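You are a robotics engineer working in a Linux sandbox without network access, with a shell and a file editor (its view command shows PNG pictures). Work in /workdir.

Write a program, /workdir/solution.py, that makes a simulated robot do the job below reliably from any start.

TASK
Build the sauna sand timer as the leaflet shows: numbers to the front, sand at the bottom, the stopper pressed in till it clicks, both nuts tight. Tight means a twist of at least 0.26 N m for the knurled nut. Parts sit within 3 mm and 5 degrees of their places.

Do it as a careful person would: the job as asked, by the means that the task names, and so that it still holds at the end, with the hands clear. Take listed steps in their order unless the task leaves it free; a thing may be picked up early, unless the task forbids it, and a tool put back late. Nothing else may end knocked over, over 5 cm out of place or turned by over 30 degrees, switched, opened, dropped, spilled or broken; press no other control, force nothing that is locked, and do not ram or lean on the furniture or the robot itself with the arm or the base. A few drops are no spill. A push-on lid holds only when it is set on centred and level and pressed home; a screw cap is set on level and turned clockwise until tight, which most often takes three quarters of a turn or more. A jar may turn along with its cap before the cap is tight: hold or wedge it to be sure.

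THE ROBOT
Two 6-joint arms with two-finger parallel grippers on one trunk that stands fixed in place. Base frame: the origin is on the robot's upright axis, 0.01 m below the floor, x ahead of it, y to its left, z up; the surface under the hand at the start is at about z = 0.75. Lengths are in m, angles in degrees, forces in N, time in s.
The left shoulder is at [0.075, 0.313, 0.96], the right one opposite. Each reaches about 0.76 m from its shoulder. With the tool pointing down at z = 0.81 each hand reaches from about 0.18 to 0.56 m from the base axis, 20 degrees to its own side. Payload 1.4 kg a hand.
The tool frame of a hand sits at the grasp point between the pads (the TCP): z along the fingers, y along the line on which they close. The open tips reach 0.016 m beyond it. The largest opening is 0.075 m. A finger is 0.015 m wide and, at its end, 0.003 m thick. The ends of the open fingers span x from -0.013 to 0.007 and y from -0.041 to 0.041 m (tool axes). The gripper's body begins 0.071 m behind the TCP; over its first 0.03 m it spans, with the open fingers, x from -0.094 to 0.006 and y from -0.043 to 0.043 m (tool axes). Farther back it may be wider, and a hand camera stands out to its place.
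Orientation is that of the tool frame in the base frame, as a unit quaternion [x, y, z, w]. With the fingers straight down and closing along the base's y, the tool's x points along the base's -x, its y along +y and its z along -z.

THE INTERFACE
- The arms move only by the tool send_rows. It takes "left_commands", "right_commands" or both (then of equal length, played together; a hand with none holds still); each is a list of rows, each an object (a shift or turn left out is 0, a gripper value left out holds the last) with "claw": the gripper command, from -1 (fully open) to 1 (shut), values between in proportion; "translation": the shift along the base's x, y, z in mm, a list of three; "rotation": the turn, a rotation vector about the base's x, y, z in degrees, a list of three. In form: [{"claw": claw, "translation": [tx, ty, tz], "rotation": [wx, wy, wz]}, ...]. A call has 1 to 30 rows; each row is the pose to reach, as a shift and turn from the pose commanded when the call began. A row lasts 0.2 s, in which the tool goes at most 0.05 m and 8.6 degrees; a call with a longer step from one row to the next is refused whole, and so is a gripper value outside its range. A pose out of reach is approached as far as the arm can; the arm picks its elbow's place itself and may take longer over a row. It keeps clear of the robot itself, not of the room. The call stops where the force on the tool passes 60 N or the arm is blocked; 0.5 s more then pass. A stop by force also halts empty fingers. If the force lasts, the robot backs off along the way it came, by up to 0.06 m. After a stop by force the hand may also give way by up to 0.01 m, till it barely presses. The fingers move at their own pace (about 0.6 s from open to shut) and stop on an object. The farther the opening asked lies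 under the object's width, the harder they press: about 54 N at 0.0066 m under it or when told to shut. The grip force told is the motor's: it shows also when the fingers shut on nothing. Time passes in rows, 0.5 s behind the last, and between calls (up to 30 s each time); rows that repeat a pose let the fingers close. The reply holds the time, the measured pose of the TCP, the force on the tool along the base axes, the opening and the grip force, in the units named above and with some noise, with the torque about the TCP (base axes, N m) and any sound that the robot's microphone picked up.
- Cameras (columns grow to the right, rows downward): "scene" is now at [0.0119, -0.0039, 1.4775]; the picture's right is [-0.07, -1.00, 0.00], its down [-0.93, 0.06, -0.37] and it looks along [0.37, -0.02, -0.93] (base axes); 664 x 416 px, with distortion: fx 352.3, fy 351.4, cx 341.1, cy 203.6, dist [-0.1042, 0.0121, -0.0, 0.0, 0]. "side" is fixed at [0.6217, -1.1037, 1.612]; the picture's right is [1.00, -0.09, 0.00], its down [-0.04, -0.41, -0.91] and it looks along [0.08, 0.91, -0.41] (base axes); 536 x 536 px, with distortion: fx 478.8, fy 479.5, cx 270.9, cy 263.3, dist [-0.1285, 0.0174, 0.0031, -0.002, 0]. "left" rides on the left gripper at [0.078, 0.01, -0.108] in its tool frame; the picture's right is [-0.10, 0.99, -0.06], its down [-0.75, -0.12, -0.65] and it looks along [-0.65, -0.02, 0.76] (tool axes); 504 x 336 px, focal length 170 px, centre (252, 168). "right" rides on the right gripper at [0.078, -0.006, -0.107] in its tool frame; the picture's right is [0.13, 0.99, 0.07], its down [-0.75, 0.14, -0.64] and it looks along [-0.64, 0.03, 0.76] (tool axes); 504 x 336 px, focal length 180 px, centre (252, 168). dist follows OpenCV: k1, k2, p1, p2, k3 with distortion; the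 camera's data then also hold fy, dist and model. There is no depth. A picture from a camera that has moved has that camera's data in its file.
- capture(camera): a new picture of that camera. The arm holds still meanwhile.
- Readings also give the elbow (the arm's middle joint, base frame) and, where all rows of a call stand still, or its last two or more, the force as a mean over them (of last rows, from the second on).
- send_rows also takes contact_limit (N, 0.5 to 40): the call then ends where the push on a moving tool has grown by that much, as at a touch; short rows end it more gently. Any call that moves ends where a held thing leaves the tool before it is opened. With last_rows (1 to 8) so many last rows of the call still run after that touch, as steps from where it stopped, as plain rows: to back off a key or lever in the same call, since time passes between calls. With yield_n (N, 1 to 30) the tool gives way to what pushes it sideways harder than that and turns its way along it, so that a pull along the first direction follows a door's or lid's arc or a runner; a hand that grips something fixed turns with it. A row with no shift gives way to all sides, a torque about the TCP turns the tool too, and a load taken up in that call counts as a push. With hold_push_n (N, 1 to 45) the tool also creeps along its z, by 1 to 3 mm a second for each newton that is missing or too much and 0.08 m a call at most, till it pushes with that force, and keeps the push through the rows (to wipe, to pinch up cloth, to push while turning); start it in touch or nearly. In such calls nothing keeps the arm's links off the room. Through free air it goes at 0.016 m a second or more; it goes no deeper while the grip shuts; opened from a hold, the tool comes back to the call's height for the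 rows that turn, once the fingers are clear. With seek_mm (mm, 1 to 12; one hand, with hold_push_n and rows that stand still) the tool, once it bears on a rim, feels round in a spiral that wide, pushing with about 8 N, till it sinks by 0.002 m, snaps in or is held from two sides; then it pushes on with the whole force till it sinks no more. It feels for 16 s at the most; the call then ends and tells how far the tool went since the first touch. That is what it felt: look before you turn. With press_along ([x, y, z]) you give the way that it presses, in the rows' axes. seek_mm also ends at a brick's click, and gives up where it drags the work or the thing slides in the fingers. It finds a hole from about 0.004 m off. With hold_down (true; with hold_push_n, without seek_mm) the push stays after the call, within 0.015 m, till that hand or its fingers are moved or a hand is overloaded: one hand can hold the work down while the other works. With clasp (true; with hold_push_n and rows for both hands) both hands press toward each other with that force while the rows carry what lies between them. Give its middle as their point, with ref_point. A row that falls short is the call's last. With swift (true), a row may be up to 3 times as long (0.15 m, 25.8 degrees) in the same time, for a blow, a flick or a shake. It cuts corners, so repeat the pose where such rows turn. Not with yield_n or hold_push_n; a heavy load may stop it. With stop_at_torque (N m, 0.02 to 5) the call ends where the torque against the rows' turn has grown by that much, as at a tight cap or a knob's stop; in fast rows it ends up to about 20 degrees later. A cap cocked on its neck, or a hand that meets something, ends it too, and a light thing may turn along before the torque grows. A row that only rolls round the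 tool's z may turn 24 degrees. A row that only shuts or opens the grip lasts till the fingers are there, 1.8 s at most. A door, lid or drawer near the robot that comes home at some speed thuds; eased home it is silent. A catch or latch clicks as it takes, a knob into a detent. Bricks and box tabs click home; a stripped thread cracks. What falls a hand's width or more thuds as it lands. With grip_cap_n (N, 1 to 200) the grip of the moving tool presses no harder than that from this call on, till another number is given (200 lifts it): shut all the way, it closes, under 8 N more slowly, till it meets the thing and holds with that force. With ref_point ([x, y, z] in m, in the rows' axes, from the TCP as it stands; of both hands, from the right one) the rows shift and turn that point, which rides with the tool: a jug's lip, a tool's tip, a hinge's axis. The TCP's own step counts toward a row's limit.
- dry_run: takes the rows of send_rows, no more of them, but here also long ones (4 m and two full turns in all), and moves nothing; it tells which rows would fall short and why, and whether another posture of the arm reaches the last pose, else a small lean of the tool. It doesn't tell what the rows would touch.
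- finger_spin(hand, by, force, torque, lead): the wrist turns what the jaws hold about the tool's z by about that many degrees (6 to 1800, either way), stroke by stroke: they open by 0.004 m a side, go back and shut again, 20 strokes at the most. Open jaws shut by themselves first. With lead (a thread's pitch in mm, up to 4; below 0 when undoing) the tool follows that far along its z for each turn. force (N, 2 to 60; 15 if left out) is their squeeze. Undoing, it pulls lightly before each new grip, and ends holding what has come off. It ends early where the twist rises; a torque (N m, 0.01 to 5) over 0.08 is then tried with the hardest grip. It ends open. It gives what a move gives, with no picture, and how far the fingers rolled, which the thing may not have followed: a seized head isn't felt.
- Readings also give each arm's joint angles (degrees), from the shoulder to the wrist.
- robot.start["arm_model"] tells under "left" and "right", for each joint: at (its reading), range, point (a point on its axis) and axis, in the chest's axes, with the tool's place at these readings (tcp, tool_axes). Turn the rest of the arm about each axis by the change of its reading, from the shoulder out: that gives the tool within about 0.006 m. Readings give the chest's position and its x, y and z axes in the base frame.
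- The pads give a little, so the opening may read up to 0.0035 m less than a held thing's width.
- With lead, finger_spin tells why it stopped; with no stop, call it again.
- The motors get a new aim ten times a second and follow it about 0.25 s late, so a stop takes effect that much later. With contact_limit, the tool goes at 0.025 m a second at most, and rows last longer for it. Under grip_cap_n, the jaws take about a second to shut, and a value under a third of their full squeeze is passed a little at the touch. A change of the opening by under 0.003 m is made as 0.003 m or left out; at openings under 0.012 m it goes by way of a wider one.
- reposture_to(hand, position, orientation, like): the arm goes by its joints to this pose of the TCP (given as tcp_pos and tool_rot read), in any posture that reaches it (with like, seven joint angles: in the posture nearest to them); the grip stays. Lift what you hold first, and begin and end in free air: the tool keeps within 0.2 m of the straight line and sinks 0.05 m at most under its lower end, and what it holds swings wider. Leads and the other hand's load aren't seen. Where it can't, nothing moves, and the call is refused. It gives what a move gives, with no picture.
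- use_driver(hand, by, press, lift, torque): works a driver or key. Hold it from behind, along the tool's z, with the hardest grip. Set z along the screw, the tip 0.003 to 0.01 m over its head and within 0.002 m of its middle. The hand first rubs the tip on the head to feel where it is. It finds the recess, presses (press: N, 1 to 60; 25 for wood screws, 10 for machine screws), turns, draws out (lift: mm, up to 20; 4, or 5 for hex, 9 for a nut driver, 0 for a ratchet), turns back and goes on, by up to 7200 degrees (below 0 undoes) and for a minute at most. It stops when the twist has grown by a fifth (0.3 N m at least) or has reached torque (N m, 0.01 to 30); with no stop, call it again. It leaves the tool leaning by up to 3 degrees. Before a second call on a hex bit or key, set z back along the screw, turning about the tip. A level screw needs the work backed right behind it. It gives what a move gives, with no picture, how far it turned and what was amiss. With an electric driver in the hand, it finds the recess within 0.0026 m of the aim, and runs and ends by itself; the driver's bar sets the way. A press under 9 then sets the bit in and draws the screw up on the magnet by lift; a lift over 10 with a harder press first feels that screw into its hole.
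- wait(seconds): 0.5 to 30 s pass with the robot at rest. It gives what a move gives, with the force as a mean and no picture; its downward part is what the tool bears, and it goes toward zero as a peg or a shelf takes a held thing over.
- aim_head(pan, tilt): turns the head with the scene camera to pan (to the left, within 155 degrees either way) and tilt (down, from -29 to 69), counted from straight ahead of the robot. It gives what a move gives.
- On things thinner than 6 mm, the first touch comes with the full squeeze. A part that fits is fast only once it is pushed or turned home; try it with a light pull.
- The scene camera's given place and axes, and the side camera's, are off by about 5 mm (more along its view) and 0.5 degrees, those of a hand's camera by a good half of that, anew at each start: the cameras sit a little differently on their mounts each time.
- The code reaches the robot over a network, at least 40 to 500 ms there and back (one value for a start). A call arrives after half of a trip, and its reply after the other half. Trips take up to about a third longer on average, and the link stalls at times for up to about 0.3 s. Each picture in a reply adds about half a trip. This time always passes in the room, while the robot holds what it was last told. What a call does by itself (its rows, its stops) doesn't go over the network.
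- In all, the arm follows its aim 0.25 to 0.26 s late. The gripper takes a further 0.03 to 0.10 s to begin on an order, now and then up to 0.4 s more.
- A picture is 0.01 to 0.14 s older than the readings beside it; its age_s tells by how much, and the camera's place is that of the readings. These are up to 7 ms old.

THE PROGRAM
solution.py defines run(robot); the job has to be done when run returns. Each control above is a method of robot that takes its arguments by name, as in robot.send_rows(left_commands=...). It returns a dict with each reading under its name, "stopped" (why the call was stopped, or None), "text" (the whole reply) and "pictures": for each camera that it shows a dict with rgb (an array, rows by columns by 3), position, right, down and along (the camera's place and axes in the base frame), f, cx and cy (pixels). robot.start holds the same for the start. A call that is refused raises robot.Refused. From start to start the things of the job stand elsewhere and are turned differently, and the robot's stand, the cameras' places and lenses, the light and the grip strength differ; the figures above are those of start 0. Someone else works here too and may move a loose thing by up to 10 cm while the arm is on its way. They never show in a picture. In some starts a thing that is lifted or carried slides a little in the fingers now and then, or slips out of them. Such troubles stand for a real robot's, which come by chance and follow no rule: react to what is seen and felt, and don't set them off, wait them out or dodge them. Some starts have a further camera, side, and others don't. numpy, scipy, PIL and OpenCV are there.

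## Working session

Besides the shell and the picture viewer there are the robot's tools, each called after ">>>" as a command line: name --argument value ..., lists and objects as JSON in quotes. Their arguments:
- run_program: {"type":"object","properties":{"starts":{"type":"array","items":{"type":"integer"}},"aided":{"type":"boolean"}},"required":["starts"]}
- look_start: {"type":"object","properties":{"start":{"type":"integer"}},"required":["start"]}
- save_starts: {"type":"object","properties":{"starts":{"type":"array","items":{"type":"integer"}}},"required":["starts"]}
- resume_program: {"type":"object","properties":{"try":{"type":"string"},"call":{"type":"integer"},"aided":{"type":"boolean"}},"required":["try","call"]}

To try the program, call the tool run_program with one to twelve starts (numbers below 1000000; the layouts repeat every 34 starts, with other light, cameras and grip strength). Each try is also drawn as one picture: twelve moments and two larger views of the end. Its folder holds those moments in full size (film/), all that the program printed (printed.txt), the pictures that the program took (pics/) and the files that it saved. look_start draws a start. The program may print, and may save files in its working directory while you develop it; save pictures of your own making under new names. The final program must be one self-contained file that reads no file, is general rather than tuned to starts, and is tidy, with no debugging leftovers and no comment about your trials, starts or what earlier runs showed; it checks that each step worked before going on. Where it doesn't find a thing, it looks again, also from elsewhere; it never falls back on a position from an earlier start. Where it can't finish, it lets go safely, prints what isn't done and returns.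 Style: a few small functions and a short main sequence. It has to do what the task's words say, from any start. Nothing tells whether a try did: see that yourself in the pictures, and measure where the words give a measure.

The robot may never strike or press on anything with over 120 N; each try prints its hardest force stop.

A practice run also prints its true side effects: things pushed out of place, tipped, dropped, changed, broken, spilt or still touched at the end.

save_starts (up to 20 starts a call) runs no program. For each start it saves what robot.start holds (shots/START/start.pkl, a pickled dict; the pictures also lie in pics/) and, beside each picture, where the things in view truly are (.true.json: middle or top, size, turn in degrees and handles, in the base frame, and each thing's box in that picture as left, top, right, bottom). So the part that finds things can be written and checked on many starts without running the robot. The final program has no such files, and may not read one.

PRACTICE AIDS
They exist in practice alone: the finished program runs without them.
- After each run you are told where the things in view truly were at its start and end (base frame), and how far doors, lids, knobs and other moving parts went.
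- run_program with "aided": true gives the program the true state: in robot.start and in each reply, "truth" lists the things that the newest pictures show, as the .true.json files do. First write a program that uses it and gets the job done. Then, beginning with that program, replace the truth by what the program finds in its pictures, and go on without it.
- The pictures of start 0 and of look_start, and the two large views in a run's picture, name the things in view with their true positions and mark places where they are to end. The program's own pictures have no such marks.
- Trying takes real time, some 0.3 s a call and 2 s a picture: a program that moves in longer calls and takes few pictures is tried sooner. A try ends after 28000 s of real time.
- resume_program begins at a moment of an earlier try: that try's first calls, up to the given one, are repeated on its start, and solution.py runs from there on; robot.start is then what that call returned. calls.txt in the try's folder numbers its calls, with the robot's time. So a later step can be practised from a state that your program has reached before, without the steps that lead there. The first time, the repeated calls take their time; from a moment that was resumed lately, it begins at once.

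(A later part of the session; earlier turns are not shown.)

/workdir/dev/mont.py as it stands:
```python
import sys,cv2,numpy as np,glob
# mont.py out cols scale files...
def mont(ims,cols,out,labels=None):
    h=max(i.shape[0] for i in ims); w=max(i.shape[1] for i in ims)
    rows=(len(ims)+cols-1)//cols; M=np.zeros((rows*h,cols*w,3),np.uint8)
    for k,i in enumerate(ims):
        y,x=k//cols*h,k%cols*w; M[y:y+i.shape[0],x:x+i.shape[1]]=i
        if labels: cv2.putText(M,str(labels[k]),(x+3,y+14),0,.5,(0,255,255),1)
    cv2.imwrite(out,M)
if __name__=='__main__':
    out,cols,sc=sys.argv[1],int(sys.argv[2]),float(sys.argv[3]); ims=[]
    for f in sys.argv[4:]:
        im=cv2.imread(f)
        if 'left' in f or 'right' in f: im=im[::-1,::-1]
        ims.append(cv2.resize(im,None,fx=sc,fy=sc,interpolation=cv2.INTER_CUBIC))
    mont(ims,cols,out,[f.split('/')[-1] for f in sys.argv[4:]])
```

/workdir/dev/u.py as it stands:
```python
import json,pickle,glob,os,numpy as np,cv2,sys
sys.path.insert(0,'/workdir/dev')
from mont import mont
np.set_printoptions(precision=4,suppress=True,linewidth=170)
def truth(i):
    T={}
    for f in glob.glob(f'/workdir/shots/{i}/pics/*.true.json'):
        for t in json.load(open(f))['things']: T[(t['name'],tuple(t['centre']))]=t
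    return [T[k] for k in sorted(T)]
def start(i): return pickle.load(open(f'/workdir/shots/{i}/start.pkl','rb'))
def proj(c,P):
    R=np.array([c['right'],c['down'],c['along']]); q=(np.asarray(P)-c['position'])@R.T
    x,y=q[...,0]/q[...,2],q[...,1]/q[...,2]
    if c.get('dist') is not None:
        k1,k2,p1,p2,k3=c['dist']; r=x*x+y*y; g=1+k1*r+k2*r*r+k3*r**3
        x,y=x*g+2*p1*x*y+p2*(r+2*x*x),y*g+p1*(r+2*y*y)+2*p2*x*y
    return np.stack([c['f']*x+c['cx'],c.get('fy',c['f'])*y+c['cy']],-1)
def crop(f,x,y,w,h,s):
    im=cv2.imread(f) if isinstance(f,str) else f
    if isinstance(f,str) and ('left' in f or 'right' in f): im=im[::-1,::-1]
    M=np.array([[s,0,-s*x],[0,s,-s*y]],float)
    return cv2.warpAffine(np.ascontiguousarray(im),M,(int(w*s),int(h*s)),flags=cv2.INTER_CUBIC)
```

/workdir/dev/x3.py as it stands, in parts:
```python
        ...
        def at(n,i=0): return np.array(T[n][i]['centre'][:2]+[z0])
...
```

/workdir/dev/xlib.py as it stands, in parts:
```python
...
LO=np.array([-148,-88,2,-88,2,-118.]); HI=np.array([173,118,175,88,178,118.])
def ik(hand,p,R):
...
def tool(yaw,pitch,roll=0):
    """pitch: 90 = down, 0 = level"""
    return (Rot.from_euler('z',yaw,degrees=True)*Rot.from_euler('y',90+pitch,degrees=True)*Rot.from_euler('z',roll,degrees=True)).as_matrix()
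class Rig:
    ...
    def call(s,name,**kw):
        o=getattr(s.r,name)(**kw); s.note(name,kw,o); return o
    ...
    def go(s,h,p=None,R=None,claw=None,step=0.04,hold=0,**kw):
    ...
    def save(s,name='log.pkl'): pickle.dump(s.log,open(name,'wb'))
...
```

View /workdir/pics/a.png

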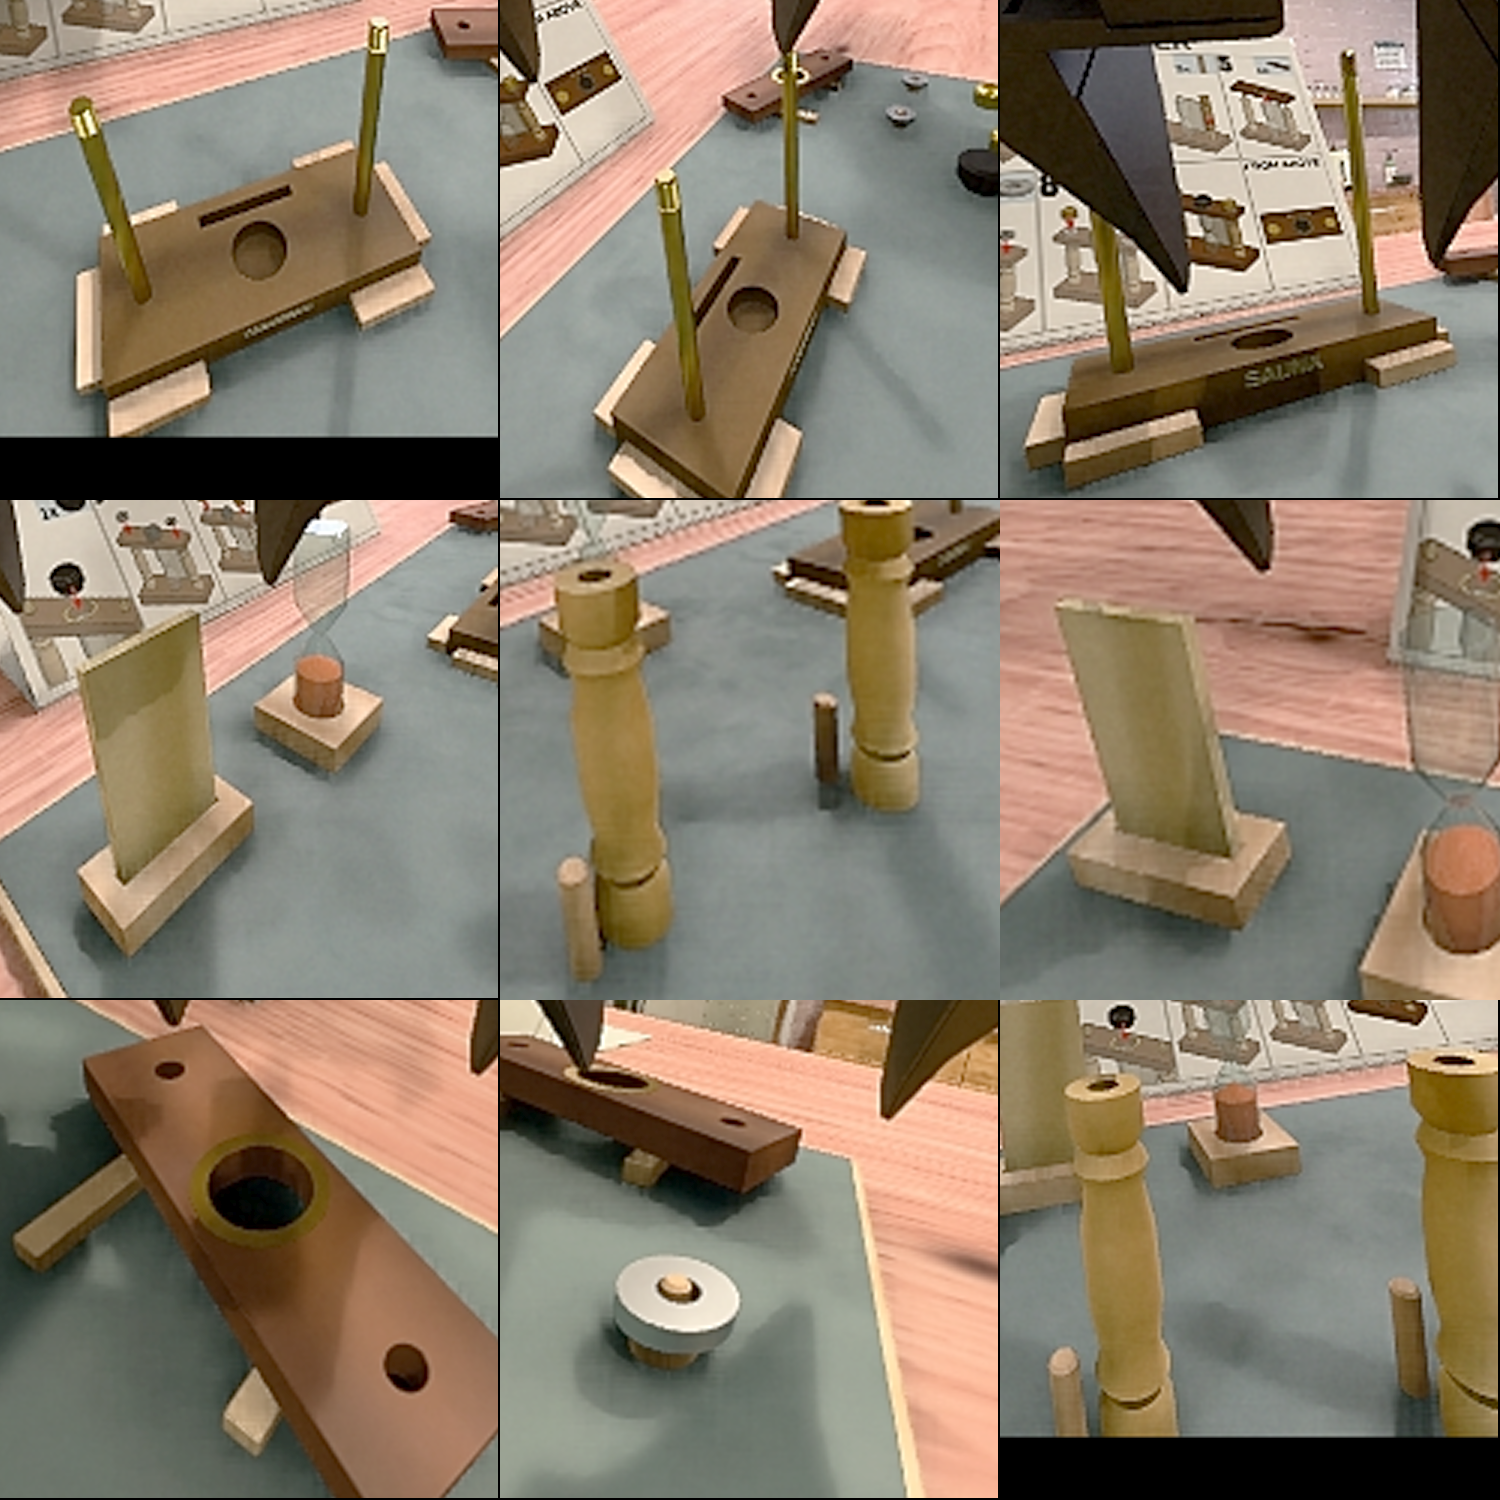

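```bash
cd /workdir; mkdir -p src; cat > src/00_head.py <<'E'
"""Builds the sauna sand timer: scale, glass, spindles, crossbar, stopper, washers, nuts.

The arms' readings are some degrees off, so the program keeps a model of the kit and of
these errors, and fits it to the edges in every picture. Each part is looked at before it
is taken, in the hand above its place, and again after it is let go.
"""
import itertools
from collections import namedtuple

import cv2
import numpy as np
from scipy.spatial import ConvexHull
from scipy.spatial.transform import Rotation

MM = 1e-3
DEG = np.pi / 180
UP = np.array([0.0, 0.0, 1.0])
HANDS = ("left", "right")
SIDE = {"left": 1, "right": -1}
OTHER = {"left": "right", "right": "left"}


class Trouble(Exception):
    """A step did not work out."""


# ---------------------------------------------------------------- poses

def unit(v):
    return v / np.maximum(np.linalg.norm(v, axis=-1, keepdims=True), 1e-12)


def pose(at=(0, 0, 0), axes=None):
    T = np.eye(4)
    T[:3, 3] = at
    if axes is not None:
        T[:3, :3] = axes
    return T


def turn(axis, angle):
    """The pose that turns about the x (0), y (1) or z (2) axis."""
    T = np.eye(4)
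    i, j = (axis + 1) % 3, (axis + 2) % 3
    T[i, i] = T[j, j] = np.cos(angle)
    T[j, i] = np.sin(angle)
    T[i, j] = -T[j, i]
    return T


def inverse(T):
    return pose(-T[:3, :3].T @ T[:3, 3], T[:3, :3].T)


def carry(T, points):
    return np.asarray(points) @ T[:3, :3].T + T[:3, 3]


def lifted(T, height):
    return pose(UP * height) @ T


def from_step(step):
    return pose(step[:3], Rotation.from_rotvec(step[3:]).as_matrix())


def turn_between(A, B):
    """The rotation vector, in the outer frame, that takes A's axes to B's."""
    return Rotation.from_matrix(B[:3, :3] @ A[:3, :3].T).as_rotvec()


def between(A, B, share):
    axes = Rotation.from_rotvec(turn_between(A, B) * share).as_matrix() @ A[:3, :3]
    return pose(A[:3, 3] + share * (B[:3, 3] - A[:3, 3]), axes)


def heading(T):
    return np.arctan2(T[1, 0], T[0, 0])


def tool_pose(at, yaw, pitch):
    """A tool that points along the yaw and `pitch` below level, its fingers side by side."""
    return pose(at) @ turn(2, yaw) @ turn(1, np.pi / 2 + pitch)


E
cat > src/10_arm.py <<'E'
# ---------------------------------------------------------------- the arms' geometry

JOINT_LOW = np.array([-148, -88, 2, -88, 2, -118]) * DEG
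JOINT_HIGH = np.array([173, 118, 175, 88, 178, 118]) * DEG
SHOULDER_OUT, UPPER_ARM, FOREARM, ELBOW_RISE, WRIST = 0.02, 0.264, 0.245, 0.06, 0.074
WRIST_TO_TCP = np.array([0.044, 0.0, 0.1663])
FULL_OPENING = 0.075


def arm_root(hand):
    return np.array([0.06, 0.3 * SIDE[hand], 0.96])


def arm_frames(hand, q):
    """The tool's pose, and each joint's point and axis."""
    s = SIDE[hand]
    links = ((arm_root(hand), 2, -s, 0), ((SHOULDER_OUT, 0, 0), 1, 1, 0),
             ((0, 0, UPPER_ARM), 1, 1, np.pi / 2), ((FOREARM, 0, ELBOW_RISE), 1, 1, 0),
             ((WRIST, 0, 0), 2, s, np.pi / 2), ((0, 0, 0), 0, -s, 0))
    T, points, axes = np.eye(4), [], []
    for angle, (offset, axis, sign, zero) in zip(q, links):
        T = T @ pose(offset) @ turn(axis, sign * (angle - zero))
        points.append(T[:3, 3])
        axes.append(sign * T[:3, axis])
    return T @ turn(1, np.pi / 2) @ pose(WRIST_TO_TCP), np.array(points), np.array(axes)


def joint_angles(hand, T):
    """The joint angles for a tool pose, and how much of the arm's length is left over."""
    s, z = SIDE[hand], T[:3, 2]
    wrist = carry(T, -WRIST_TO_TCP) - arm_root(hand)
    swing = np.arctan2(wrist[1], wrist[0])
    ahead, beside = turn(2, swing)[:3, :2].T
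    pitch = np.arctan2(-z[2], z @ ahead)
    lean = np.arcsin(np.clip(z @ beside, -1, 1))
    out = wrist @ ahead - SHOULDER_OUT - WRIST * np.cos(pitch)
    rise = wrist[2] + WRIST * np.sin(pitch)
    a, b, d = UPPER_ARM, np.hypot(FOREARM, ELBOW_RISE), np.hypot(out, rise)
    shoulder = np.arctan2(out, rise) - np.arccos(min(1, (a * a + d * d - b * b) / (2 * a * d)))
    elbow = np.arccos(min(1, (d * d - a * a - b * b) / (2 * a * b))) + np.arctan2(ELBOW_RISE, FOREARM)
    y = (turn(2, swing) @ turn(1, pitch) @ turn(2, lean))[:3, :3].T @ T[:3, 1]
    q = [-s * swing, shoulder, elbow, pitch - shoulder - elbow + np.pi / 2,
         np.pi / 2 + s * lean, -s * np.arctan2(y[2], y[1])]
    return np.array(q), a + b - d


E
cat > src/20_shape.py <<'E'
# ---------------------------------------------------------------- shapes

class Shape:
    """A rigid thing as points on its edges and as convex solids. Sizes are given in mm."""

    def __init__(self, spacing=2.0):
        self.spacing = spacing
        self.points, self.runs, self.faces = np.zeros((0, 3)), np.zeros((0, 3)), np.zeros((0, 2, 3))
        self.sharp = np.zeros(0, bool)
        self.solids = []

    def edges(self, starts, ends, faces, sharp=True, spacing=None):
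        starts, ends = np.asarray(starts, float), np.asarray(ends, float)
        lengths = np.linalg.norm(ends - starts, axis=1)
        counts = np.maximum(1, np.round(lengths / (spacing or self.spacing))).astype(int)
        edge = np.repeat(np.arange(len(starts)), counts)
        runs = (ends - starts)[edge] / counts[edge, None]
        steps = np.concatenate([np.arange(n) + 0.5 for n in counts])
        self.points = np.vstack([self.points, (starts[edge] + runs * steps[:, None]) * MM])
        self.runs = np.vstack([self.runs, runs * MM])
        self.faces = np.vstack([self.faces, np.broadcast_to(faces, (len(starts), 2, 3))[edge]])
        self.sharp = np.append(self.sharp, np.full(len(edge), sharp))
        return self

    def solid(self, corners):
        hull = ConvexHull(np.asarray(corners) * MM)
        self.solids.append((hull.points[hull.vertices], np.unique(hull.equations.round(6), axis=0)))
        return self

    def hull(self, corners, sharp=True, spacing=None):
        hull = ConvexHull(corners)
        ends, faces = [], []
        for i, neighbours in enumerate(hull.neighbors):
            for corner, j in enumerate(neighbours):
                pair = hull.equations[[i, j], :3]
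                if i < j and pair[0] @ pair[1] < 0.99999:
                    ends.append(hull.points[np.delete(hull.simplices[i], corner)])
                    faces.append(pair)
        ends = np.array(ends)
        return self.edges(ends[:, 0], ends[:, 1], faces, sharp, spacing).solid(corners)

    def box(self, length, width, low, high, at=(0, 0), spacing=None):
        return self.hull(np.vstack([oblong(length, width, z, at) for z in (low, high)]), True, spacing)

    def outline(self, corners, spacing=None):
        """The rim of a hole or patch on a face that looks up."""
        return self.edges(corners, np.roll(corners, -1, 0), [UP, UP], True, spacing)

    def turned(self, profile, at=(0, 0), sides=32, opaque=True):
        """A body of revolution from (radius, height) pairs, foot first."""
        rings = [circle(r, z, at, sides) for r, z in profile]
        outward = unit(circle(1, 0, sides=sides) + np.roll(circle(1, 0, sides=sides), -1, 0))
        slopes = unit(np.diff([(0, profile[0][1]), *profile, (0, profile[-1][1])], axis=0))
        normals = [outward * dz - UP * dr for dr, dz in slopes]
        for i, ring in enumerate(rings):
            self.edges(ring, np.roll(ring, -1, 0), np.stack(normals[i:i + 2], 1),
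                       slopes[i] @ slopes[i + 1] < 0.5)
        for low, high, normal in zip(rings, rings[1:], normals[1:]):
            if high[0, 2] > low[0, 2]:
                self.edges(low, high, np.stack([np.roll(normal, 1, 0), normal], 1), False)
                if opaque:
                    self.solid(np.vstack([low[::2], high[::2]]))
        return self


def circle(radius, z, at=(0, 0), sides=32):
    a = np.arange(sides) * 2 * np.pi / sides
    return np.column_stack([at[0] + radius * np.cos(a), at[1] + radius * np.sin(a), np.full(sides, z)])


def oblong(length, width, z, at=(0, 0)):
    return np.array([(at[0] + i * length / 2, at[1] + j * width / 2, z)
                     for i, j in ((-1, -1), (1, -1), (1, 1), (-1, 1))])


E
cat > dev/sfm.py <<'E'
"""feature SfM for a logged run -> camera poses (offline only)"""
import sys; sys.path.insert(0,'/workdir/dev')
from u import *
exec(open('/workdir/src/00_head.py').read())
run=sys.argv[1]
log=pickle.load(open(run+'/log.pkl','rb')); V=[]; last=None
for n,kw,o,cmd in log:
    if 'left_tcp_pos' in o: last=o
    if n=='capture' and kw['camera']!='scene':
        c=o['pictures'][kw['camera']]; V.append(dict(c=c,h=kw['camera'],o=last,T=pose(c['position'],Rotation.from_matrix(np.array([c['right'],c['down'],c['along']]).T).as_matrix())))
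masks={}
for h in HANDS:
    st=np.array([v['c']['rgb'].max(2) for v in V if v['h']==h]); m=(np.percentile(st,75,axis=0)<75).astype(np.uint8); m[:140]=0
    masks[h]=1-cv2.dilate(m,np.ones((13,13)))
sift=cv2.SIFT_create(2500,contrastThreshold=.025,enable_precise_upscale=True)
for v in V:
    g=cv2.cvtColor(v['c']['rgb'],cv2.COLOR_RGB2GRAY); kp,v['d']=sift.detectAndCompute(g,masks[v['h']])
    v['x']=(np.array([k.pt for k in kp])-[251.5,167.5])/v['c']['f']
par={}
def find(a):
    while par.setdefault(a,a)!=a: a=par[a]
    return a
bf=cv2.BFMatcher()
for i,j in itertools.combinations(range(len(V)),2):
    m=[a for a,b in bf.knnMatch(V[i]['d'],V[j]['d'],k=2) if a.distance<.7*b.distance]
    if len(m)<25: continue
    a=V[i]['x'][[x.queryIdx for x in m]]; b=V[j]['x'][[x.trainIdx for x in m]]
    E,inl=cv2.findEssentialMat(a,b,np.eye(3),cv2.RANSAC,.999,.7/170)
    if inl is None or inl.sum()<20: continue
    for x,ok in zip(m,inl):
        if ok: par[find((i,x.queryIdx))]=find((j,x.trainIdx))
tr={}
for a in list(par): tr.setdefault(find(a),[]).append(a)
tr=[t for t in tr.values() if len(t)>=3 and len({a[0] for a in t})==len(t)]
ci=np.array([a[0] for t in tr for a in t]); pi=np.array([k for k,t in enumerate(tr) for a in t]); x=np.array([V[a[0]]['x'][a[1]] for t in tr for a in t])
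print(len(tr),len(x),np.bincount(ci))
T=np.array([v['T'] for v in V]); T0=T.copy()
first=np.unique(pi,return_index=True)[1]
A=T0[ci[first]]; P=np.column_stack([x[first],np.full(len(tr),2.)])  # inverse depth in anchor frame
for it in range(60):
    sig=max(.4,20*.8**it)/170
    d=np.einsum('nij,nj->ni',A[pi,:3,:3],np.column_stack([P[pi,:2],np.ones(len(pi))]))+P[pi,2:]*(A[pi,:3,3]-T[ci,:3,3])
    Rt=T[ci,:3,:3].transpose(0,2,1); q=np.einsum('nij,nj->ni',Rt,d); r=x-q[:,:2]/q[:,2:]
    D=np.zeros((len(q),2,3)); D[:,0,0]=D[:,1,1]=1/q[:,2]; D[:,:,2]=-q[:,:2]/q[:,2:]**2
    Jp=D@Rt@np.concatenate([A[pi,:3,:2],(A[pi,:3,3]-T[ci,:3,3])[...,None]],2)
    Jc=np.concatenate([-D*P[pi,2,None,None],np.cross(D,q[:,None])],2)
    w=1/(1+(r**2).sum(1)/sig**2)/(.4/170)**2
    Hp=np.zeros((len(tr),3,3)); np.add.at(Hp,pi,np.einsum('n,nki,nkj->nij',w,Jp,Jp)); Hp+=np.diag([1,1,3.]); gp=np.zeros((len(tr),3)); np.add.at(gp,pi,np.einsum('n,nki,nk->ni',w,Jp,r))
    W=np.zeros((len(tr),len(V),6,3)); W[pi,ci]=np.einsum('n,nki,nkj->nij',w,Jc,Jp); W=W.reshape(len(tr),-1,3)
    Hc=np.zeros((len(V),6,6)); np.add.at(Hc,ci,np.einsum('n,nki,nkj->nij',w,Jc,Jc)); gc=np.zeros((len(V),6)); np.add.at(gc,ci,np.einsum('n,nki,nk->ni',w,Jc,r))
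    pw=np.array([1/.01**2]*3+[1/.05**2]*3)
    for k in range(len(V)):
        E=inverse(T[k])@T0[k]; gc[k]+=pw*np.r_[E[:3,3],Rotation.from_matrix(E[:3,:3]).as_rotvec()]; Hc[k]+=np.diag(pw)
    from scipy.linalg import block_diag
    Hi=np.linalg.inv(Hp); Y=W@Hi
    S=block_diag(*Hc)-Y.transpose(1,0,2).reshape(len(V)*6,-1)@W.transpose(1,0,2).reshape(len(V)*6,-1).T
    dc=np.linalg.solve(S,gc.ravel()-np.einsum('pij,pj->i',Y,gp)); P+=np.einsum('pij,pj->pi',Hi,gp-np.einsum('pij,i->pj',W,dc)); P[:,2]=np.clip(P[:,2],0,20)
    for k in range(len(V)): T[k]=T[k]@from_step(dc[6*k:6*k+6])
print('median px',np.median(np.linalg.norm(r,axis=1))*170)
for v,t in zip(V,T): v['S']=t; del v['d'],v['x']
pickle.dump(V,open(run+'/sfm.pkl','wb'))
E
time python3 dev/sfm.py runs/008_start26;  python3 dev/sfm.py runs/008_start29
```

```text
708 3164 [229 277 268 296 304 300  22  87  11  27  73  55  38  15  29  32  69  48  77  56  43  42  28  69   6 100   0  37  48  92  75  77  40   9   0  25  66  13   0  29   7   0
  45]
median px 0.15458791353820228
954 4695 [270 292 331 339 323 349  31 113   6  19 102 109  28  12  52  30  79  64  88  80 148  89  35  79  36 105  93  87 105 133 143 119  89  50  28  68 144  66  40  70  43  95
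 113]
median px 0.18135453058041034
real	0m11.547s
user	0m10.362s
sys	0m1.107s
```

```bash
cd /workdir; cat > dev/pnp.py <<'E'
import sys; sys.path.insert(0,'/workdir/dev')
from u import *
from scipy.optimize import least_squares
for f in ('00_head','10_arm'): exec(open(f'/workdir/src/{f}.py').read())
P='runs/008_start26/pics/'
def cam(n):
    c=json.load(open(P+n+'.json')); return pose(c['position'],np.array([c['right'],c['down'],c['along']]).T),c['f']
def px(x0,y0,s,ox,oy): return lambda u,v:np.array([503-(x0+(u-ox)/s)-251.5,335-(y0+(v-oy)/s)-167.5])
p55,p52,p64=px(160,190,3,0,0),px(185,160,3,500,0),px(135,90,3,1000,0)
p26,p31=px(190,150,3,0,500),px(130,170,4,1000,500)
obs={'055_left':{k:p55(*v) for k,v in dict(FL=(107,383),FR=(421,245),BR=(357,148),BL=(102,234),rL=(142,298),rR=(362,210),tL=(81,103),tR=(379,22),hole=(259,250),s1=(198,217),s2=(289,184),s3=(292,194),s4=(201,227),c1=(108,418),c2=(208,378),c3=(204,362),c4=(358,313),c5=(433,282),c6=(77,272),c7=(78,388),c8=(431,237),c9=(377,166),c10=(294,163),c11=(176,202)).items()},
'052_left':{k:p52(*v) for k,v in dict(FL=(742,490),FR=(846,232),BR=(757,201),BL=(615,412),rL=(696,414),rR=(793,234),tL=(665,175),tR=(794,55),hole=(754,309),s2=(733,256),s3=(741,260),c4=(851,292),c5=(868,253),c10=(714,240),c11=(643,342),c2=(802,437)).items()},
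'064_left':{k:p64(*v) for k,v in dict(FL=(1067,402),FR=(1437,318),BL=(1073,360),rL=(1123,370),rR=(1371,312),tR=(1348,50),hole=(1261,339),c1=(1064,455),c2=(1201,417),c4=(1377,367),c5=(1454,346)).items()}}
known=dict(FL=(-75,-31,0),FR=(75,-31,0),BR=(75,31,0),BL=(-75,31,0))
B=pose([.458,.059,.749+.017])@turn(2,-89*DEG); k=.927e-3
names=sorted({n for o in obs.values() for n in o if sum(n in q for q in obs.values())>1}-set(known))
def res(x):
    X={**known,**{n:x[18+3*i:21+3*i] for i,n in enumerate(names)}}; r=[]
    for i,(n,o) in enumerate(obs.items()):
        T,f=cam(n); T=T@from_step(x[6*i:6*i+6])
        for m,uv in o.items():
            q=carry(inverse(T)@B,np.array(X[m])*k); r+=list(f*q[:2]/q[2]-uv)
    r+=list((X['tL']-X['rL'])[:2])+list((X['tR']-X['rR'])[:2])
    return r
s=least_squares(res,np.zeros(18+3*len(names))); print(np.abs(s.fun).max()); np.set_printoptions(precision=1)
for i in range(3): print(s.x[6*i:6*i+3]*1000,s.x[6*i+3:6*i+6]/DEG)
for i,n in enumerate(names): print(n,s.x[18+3*i:21+3*i],end='; ')
T,f=cam('055_left'); T=inverse(B)@T@from_step(s.x[:6])
for n,uv in obs['055_left'].items():
    z=-10 if n[0]=='c' else 0; d=T[:3,:3]@np.r_[uv/f,1]; print(n,(T[:3,3]+d*(z*k-T[2,3])/d[2])/k,end='; ')
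# ortho views from the head camera
log=pickle.load(open('runs/008_start26/log.pkl','rb')); c=[o['pictures']['scene'] for n,kw,o,_ in log if n=='capture' and 'scene' in o['pictures']][0]
E
python3 dev/pnp.py
```

```text
Traceback (most recent call last):
  File "/workdir/dev/pnp.py", line 25, in <module>
    s=least_squares(res,np.zeros(18+3*len(names))); print(np.abs(s.fun).max()); np.set_printoptions(precision=1)
  File "/workdir/dev/pnp.py", line 22, in res
    q=carry(inverse(T)@B,np.array(X[m])*k); r+=list(f*q[:2]/q[2]-uv)
                                  ~^^^
KeyError: 's1'
```

```bash
cd /workdir; sed -i "s/        for m,uv in o.items():/        for m,uv in [a for a in o.items() if a[0] in X]:/" dev/pnp.py; python3 dev/pnp.py 2>&1 | tail -8
```

```text
2.333248608693424
[-3.4 -8.5 -7.6] [-2.6  0.2  0. ]
[-3.9 -6.6 -4.5] [-1.9  0.3  1.4]
[-0.3 -8.3 -5.1] [-2.9 -0.8 -0.3]
c1 [-77.5 -36.8 -13.7]; c10 [36.3 42.  -7.6]; c11 [-36.1  47.3 -15.1]; c2 [-36.9 -40.5 -13. ]; c4 [ 35.8 -42.  -10.4]; c5 [ 75.1 -43.5 -11.4]; hole [-1.3 -3.3 -0.5]; rL [-58.7  -2.7  -1.1]; rR [55.  -5.8  2.5]; s2 [26.4 24.4 -1.7]; s3 [25.9 18.5 -1.8]; tL [-59.3  -2.6 125.4]; tR [ 54.7  -6.4 128.5]; FL [-75.5 -30.8   0. ]; FR [ 75.8 -30.9   0. ]; BR [73.2 30.2  0. ]; BL [-75.2  32.5   0. ]; rL [-58.7  -4.7  -0. ]; rR [57.1 -4.6  0. ]; tL [-85.5 130.1   0. ]; tR [148.7 130.1   0. ]; hole [-1.1 -4.2  0. ]; s1 [-26.4  23.3   0. ]; s2 [26.  23.3  0. ]; s3 [25.4 17.2  0. ]; s4 [-26.   17.5   0. ]; c1 [-77.3 -38.1 -10. ]; c2 [-36.4 -40.1 -10. ]; c3 [-36.8 -34.2 -10. ]; c4 [ 34.8 -41.8 -10. ]; c5 [ 75.3 -43.3 -10. ]; c6 [-89.5  24.1 -10. ]; c7 [-88.8 -23.9 -10. ]; c8 [ 87.5 -25.2 -10. ]; c9 [ 82.6  21.3 -10. ]; c10 [ 36.3  41.4 -10. ]; c11 [-36.1  42.8 -10. ]; 
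```

```bash
cd /workdir; cat > dev/x4.py <<'E'
def run(robot):
    g=Rig(robot); t0=time.time()
    try:
        def look(h,p,yaw,pitch,roll=0,claw=None):
            R=tool(yaw,pitch,roll); q=ik(h,np.array(p),R)
            if q is None or (q<LO+1).any() or (q>HI-1).any(): print('skip',h,p,yaw,pitch,q); return
            o=g.go(h,p,R,hold=1 if claw is None else 4,claw=claw)
        def both(): g.call('capture',camera='left'); g.call('capture',camera='right')
        look('left',[.40,.06,1.12],-45,50); look('right',[.40,-.06,1.12],45,50); both()
        look('left',[.40,.02,1.06],0,50); both()
        look('left',[.40,.02,1.06],0,20); both()
        look('left',[.40,.02,1.06],0,20,claw=1); both()
        look('left',[.40,.02,1.06],-60,20,claw=-1); both()
        look('left',[.40,.02,1.06],-60,0,90); both()
        look('right',[.40,-.09,1.12],45,20,claw=-1); both()
        for c in (0,1): look('right',[.40,-.09,1.12],45,20,claw=c); both(); print(g.last['right_gripper_width'],g.last['right_finger_force'])
    finally: g.save()
E
cat dev/xlib.py dev/x4.py > solution.py
```

```text
(no output)
```

>>> run_program --starts '[26]' --aided true

```text
start 26: the program ran to its end; ended at 32 s after 28 calls; force stops 0; side effects: none; picture: runs/009_start26/film.png
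truly, at the start (base frame, m): minute scale middle [0.508, 0.339, 0.8], turned 90.0 degrees; sand glass middle [0.509, 0.237, 0.805], turned -90.0 degrees; spindle middle [0.381, 0.311, 0.795], turned 44.0 degrees; spindle middle [0.363, 0.227, 0.795], turned 43.0 degrees; timer crossbar middle [0.533, -0.174, 0.763], turned -109.0 degrees; timer washer middle [0.431, -0.164, 0.758], turned -105.0 degrees; timer washer middle [0.431, -0.23, 0.758], turned -103.0 degrees; rubber stopper middle [0.368, -0.111, 0.759], turned 149.0 degrees; knurled nut middle [0.354, -0.16, 0.757], turned 168.0 degrees; knurled nut middle [0.37, -0.23, 0.757], turned 158.0 degrees; timer base middle [0.458, 0.059, 0.817], turned -89.0 degrees; sand timer kit board middle [0.428, 0.059, 0.757], turned -89.0 degrees; timer leaflet middle [0.736, 0.117, 0.87], turned -91.0 degrees
truly, at the end (base frame, m): minute scale middle [0.508, 0.339, 0.8], turned 90.0 degrees; sand glass middle [0.509, 0.237, 0.805], turned -90.0 degrees; spindle middle [0.381, 0.311, 0.795], turned 44.0 degrees; spindle middle [0.363, 0.227, 0.795], turned 43.0 degrees; timer crossbar middle [0.533, -0.174, 0.763], turned -109.0 degrees; timer washer middle [0.431, -0.164, 0.758], turned -105.0 degrees; timer washer middle [0.431, -0.23, 0.758], turned -103.0 degrees; rubber stopper middle [0.368, -0.111, 0.759], turned 149.0 degrees; knurled nut middle [0.354, -0.16, 0.757], turned 168.0 degrees; knurled nut middle [0.37, -0.23, 0.757], turned 158.0 degrees; timer base middle [0.458, 0.059, 0.817], turned -89.0 degrees; sand timer kit board middle [0.428, 0.059, 0.757], turned -89.0 degrees; timer leaflet middle [0.736, 0.117, 0.87], turned -91.0 degrees
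0.038 0.1
0.0 43.6
```

```bash
cd /workdir; python3 - <<'E'
import sys; sys.path.insert(0,'dev')
from u import *
F=sorted(glob.glob('runs/009_start26/pics/*right.png'))[1:]
g=lambda im:(255*(im/255.)**.55).astype(np.uint8)
mont([g(crop(f,0,0,504,336,1)) for f in F],3,'pics/a.png',[f[-13:] for f in F])
E
```

```text
(no output)
```

View /workdir/pics/a.png

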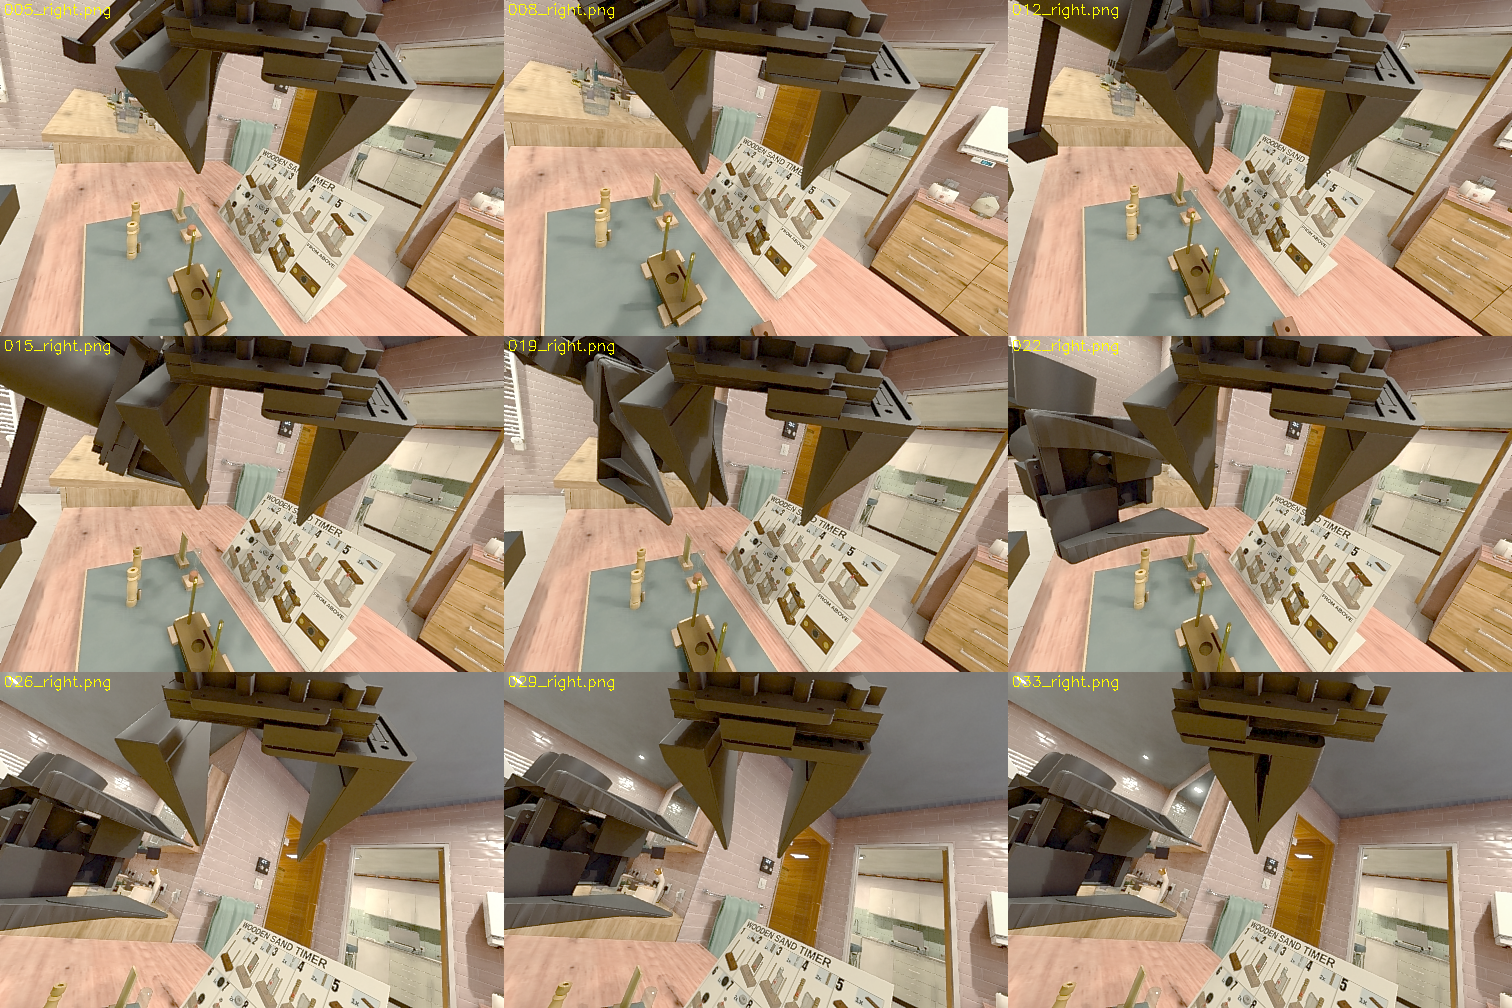

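```bash
cd /workdir; cat > dev/fing.py <<'E'
import sys; sys.path.insert(0,'/workdir/dev')
from u import *
for f in ('00_head','10_arm'): exec(open(f'/workdir/src/{f}.py').read())
def views(run):
    log=pickle.load(open(run+'/log.pkl','rb')); V=[]; last=None
    for n,kw,o,cmd in log:
        if 'left_tcp_pos' in o: last=o
        if n=='capture' and kw['camera']!='scene':
            h=kw['camera'];c=o['pictures'][h]; V.append(dict(c=c,h=h,w=last[h+'_gripper_width'],tool={s:pose(last[s+'_tcp_pos'],Rotation.from_quat(last[s+'_tool_rot']).as_matrix()) for s in HANDS},T=pose(c['position'],np.array([c['right'],c['down'],c['along']]).T)))
    return V
V=[v for v in views('runs/009_start26') if v['h']=='right']
def tri(pts,side):
    A=0;b=0
    for v,(u,w) in zip(V[6:],pts):
        M=inverse(v['tool']['right'])@v['T']; d=unit(M[:3,:3]@[503-u-251.5,335-w-167.5,v['c']['f']]); o=M[:3,3]-[0,side*v['w']/2,0]
        P=np.eye(3)-np.outer(d,d); A=A+P; b=b+P@o
    return np.linalg.solve(A,b)*1000
print(tri([(198,174),(222,178),(249,182)],1),tri([(301,187),(277,184),(249,182)],-1),tri([(116,68),(156,71),(201,75)],1),tri([(416,86),(368,84),(316,80)],-1))
# the inner faces, unwarped
ims=[]
for v in (V[0],V[6]):
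  for side in(1,-1):
    x,z=np.meshgrid(np.arange(-100,25,1/3),np.arange(-100,25,1/3)); P=np.stack([x,np.full_like(x,side*37.5),z],-1)/1000
    uv=(proj(v['c'],carry(v['tool']['right'],P))-.5).astype(np.float32); im=cv2.remap(v['c']['rgb'][...,::-1].copy(),uv[...,0],uv[...,1],cv2.INTER_CUBIC); im=(255*(im/255.)**.55).astype(np.uint8)
    for t in range(0,375,60): im[t,::4]=im[::4,t]=(0,255,0)
    ims.append(im)
for v,side in ((V[4],-1),(V[4],1),(V[2],0),(V[3],0)):
    x,z=np.meshgrid(np.arange(-120,130,2/3),np.arange(-200,50,2/3)); P=np.stack([x,np.full_like(x,side*37.5),z],-1)/1000
    uv=(proj(v['c'],carry(v['tool']['left'],P))-.5).astype(np.float32); im=cv2.remap(v['c']['rgb'][...,::-1].copy(),uv[...,0],uv[...,1],cv2.INTER_CUBIC); im=(255*(im/255.)**.55).astype(np.uint8)
    for t in range(0,375,60): im[t,::4]=im[::4,t]=(0,255,0)
    ims.append(im)
mont(ims,4,'pics/a.png')
E
python3 dev/fing.py
```

```text
[10.4514 -4.2832  4.0369] [ 8.8797 -4.758   3.5458] [  8.3974  19.5862 -67.6581] [  5.361  -27.128  -72.8738]
```

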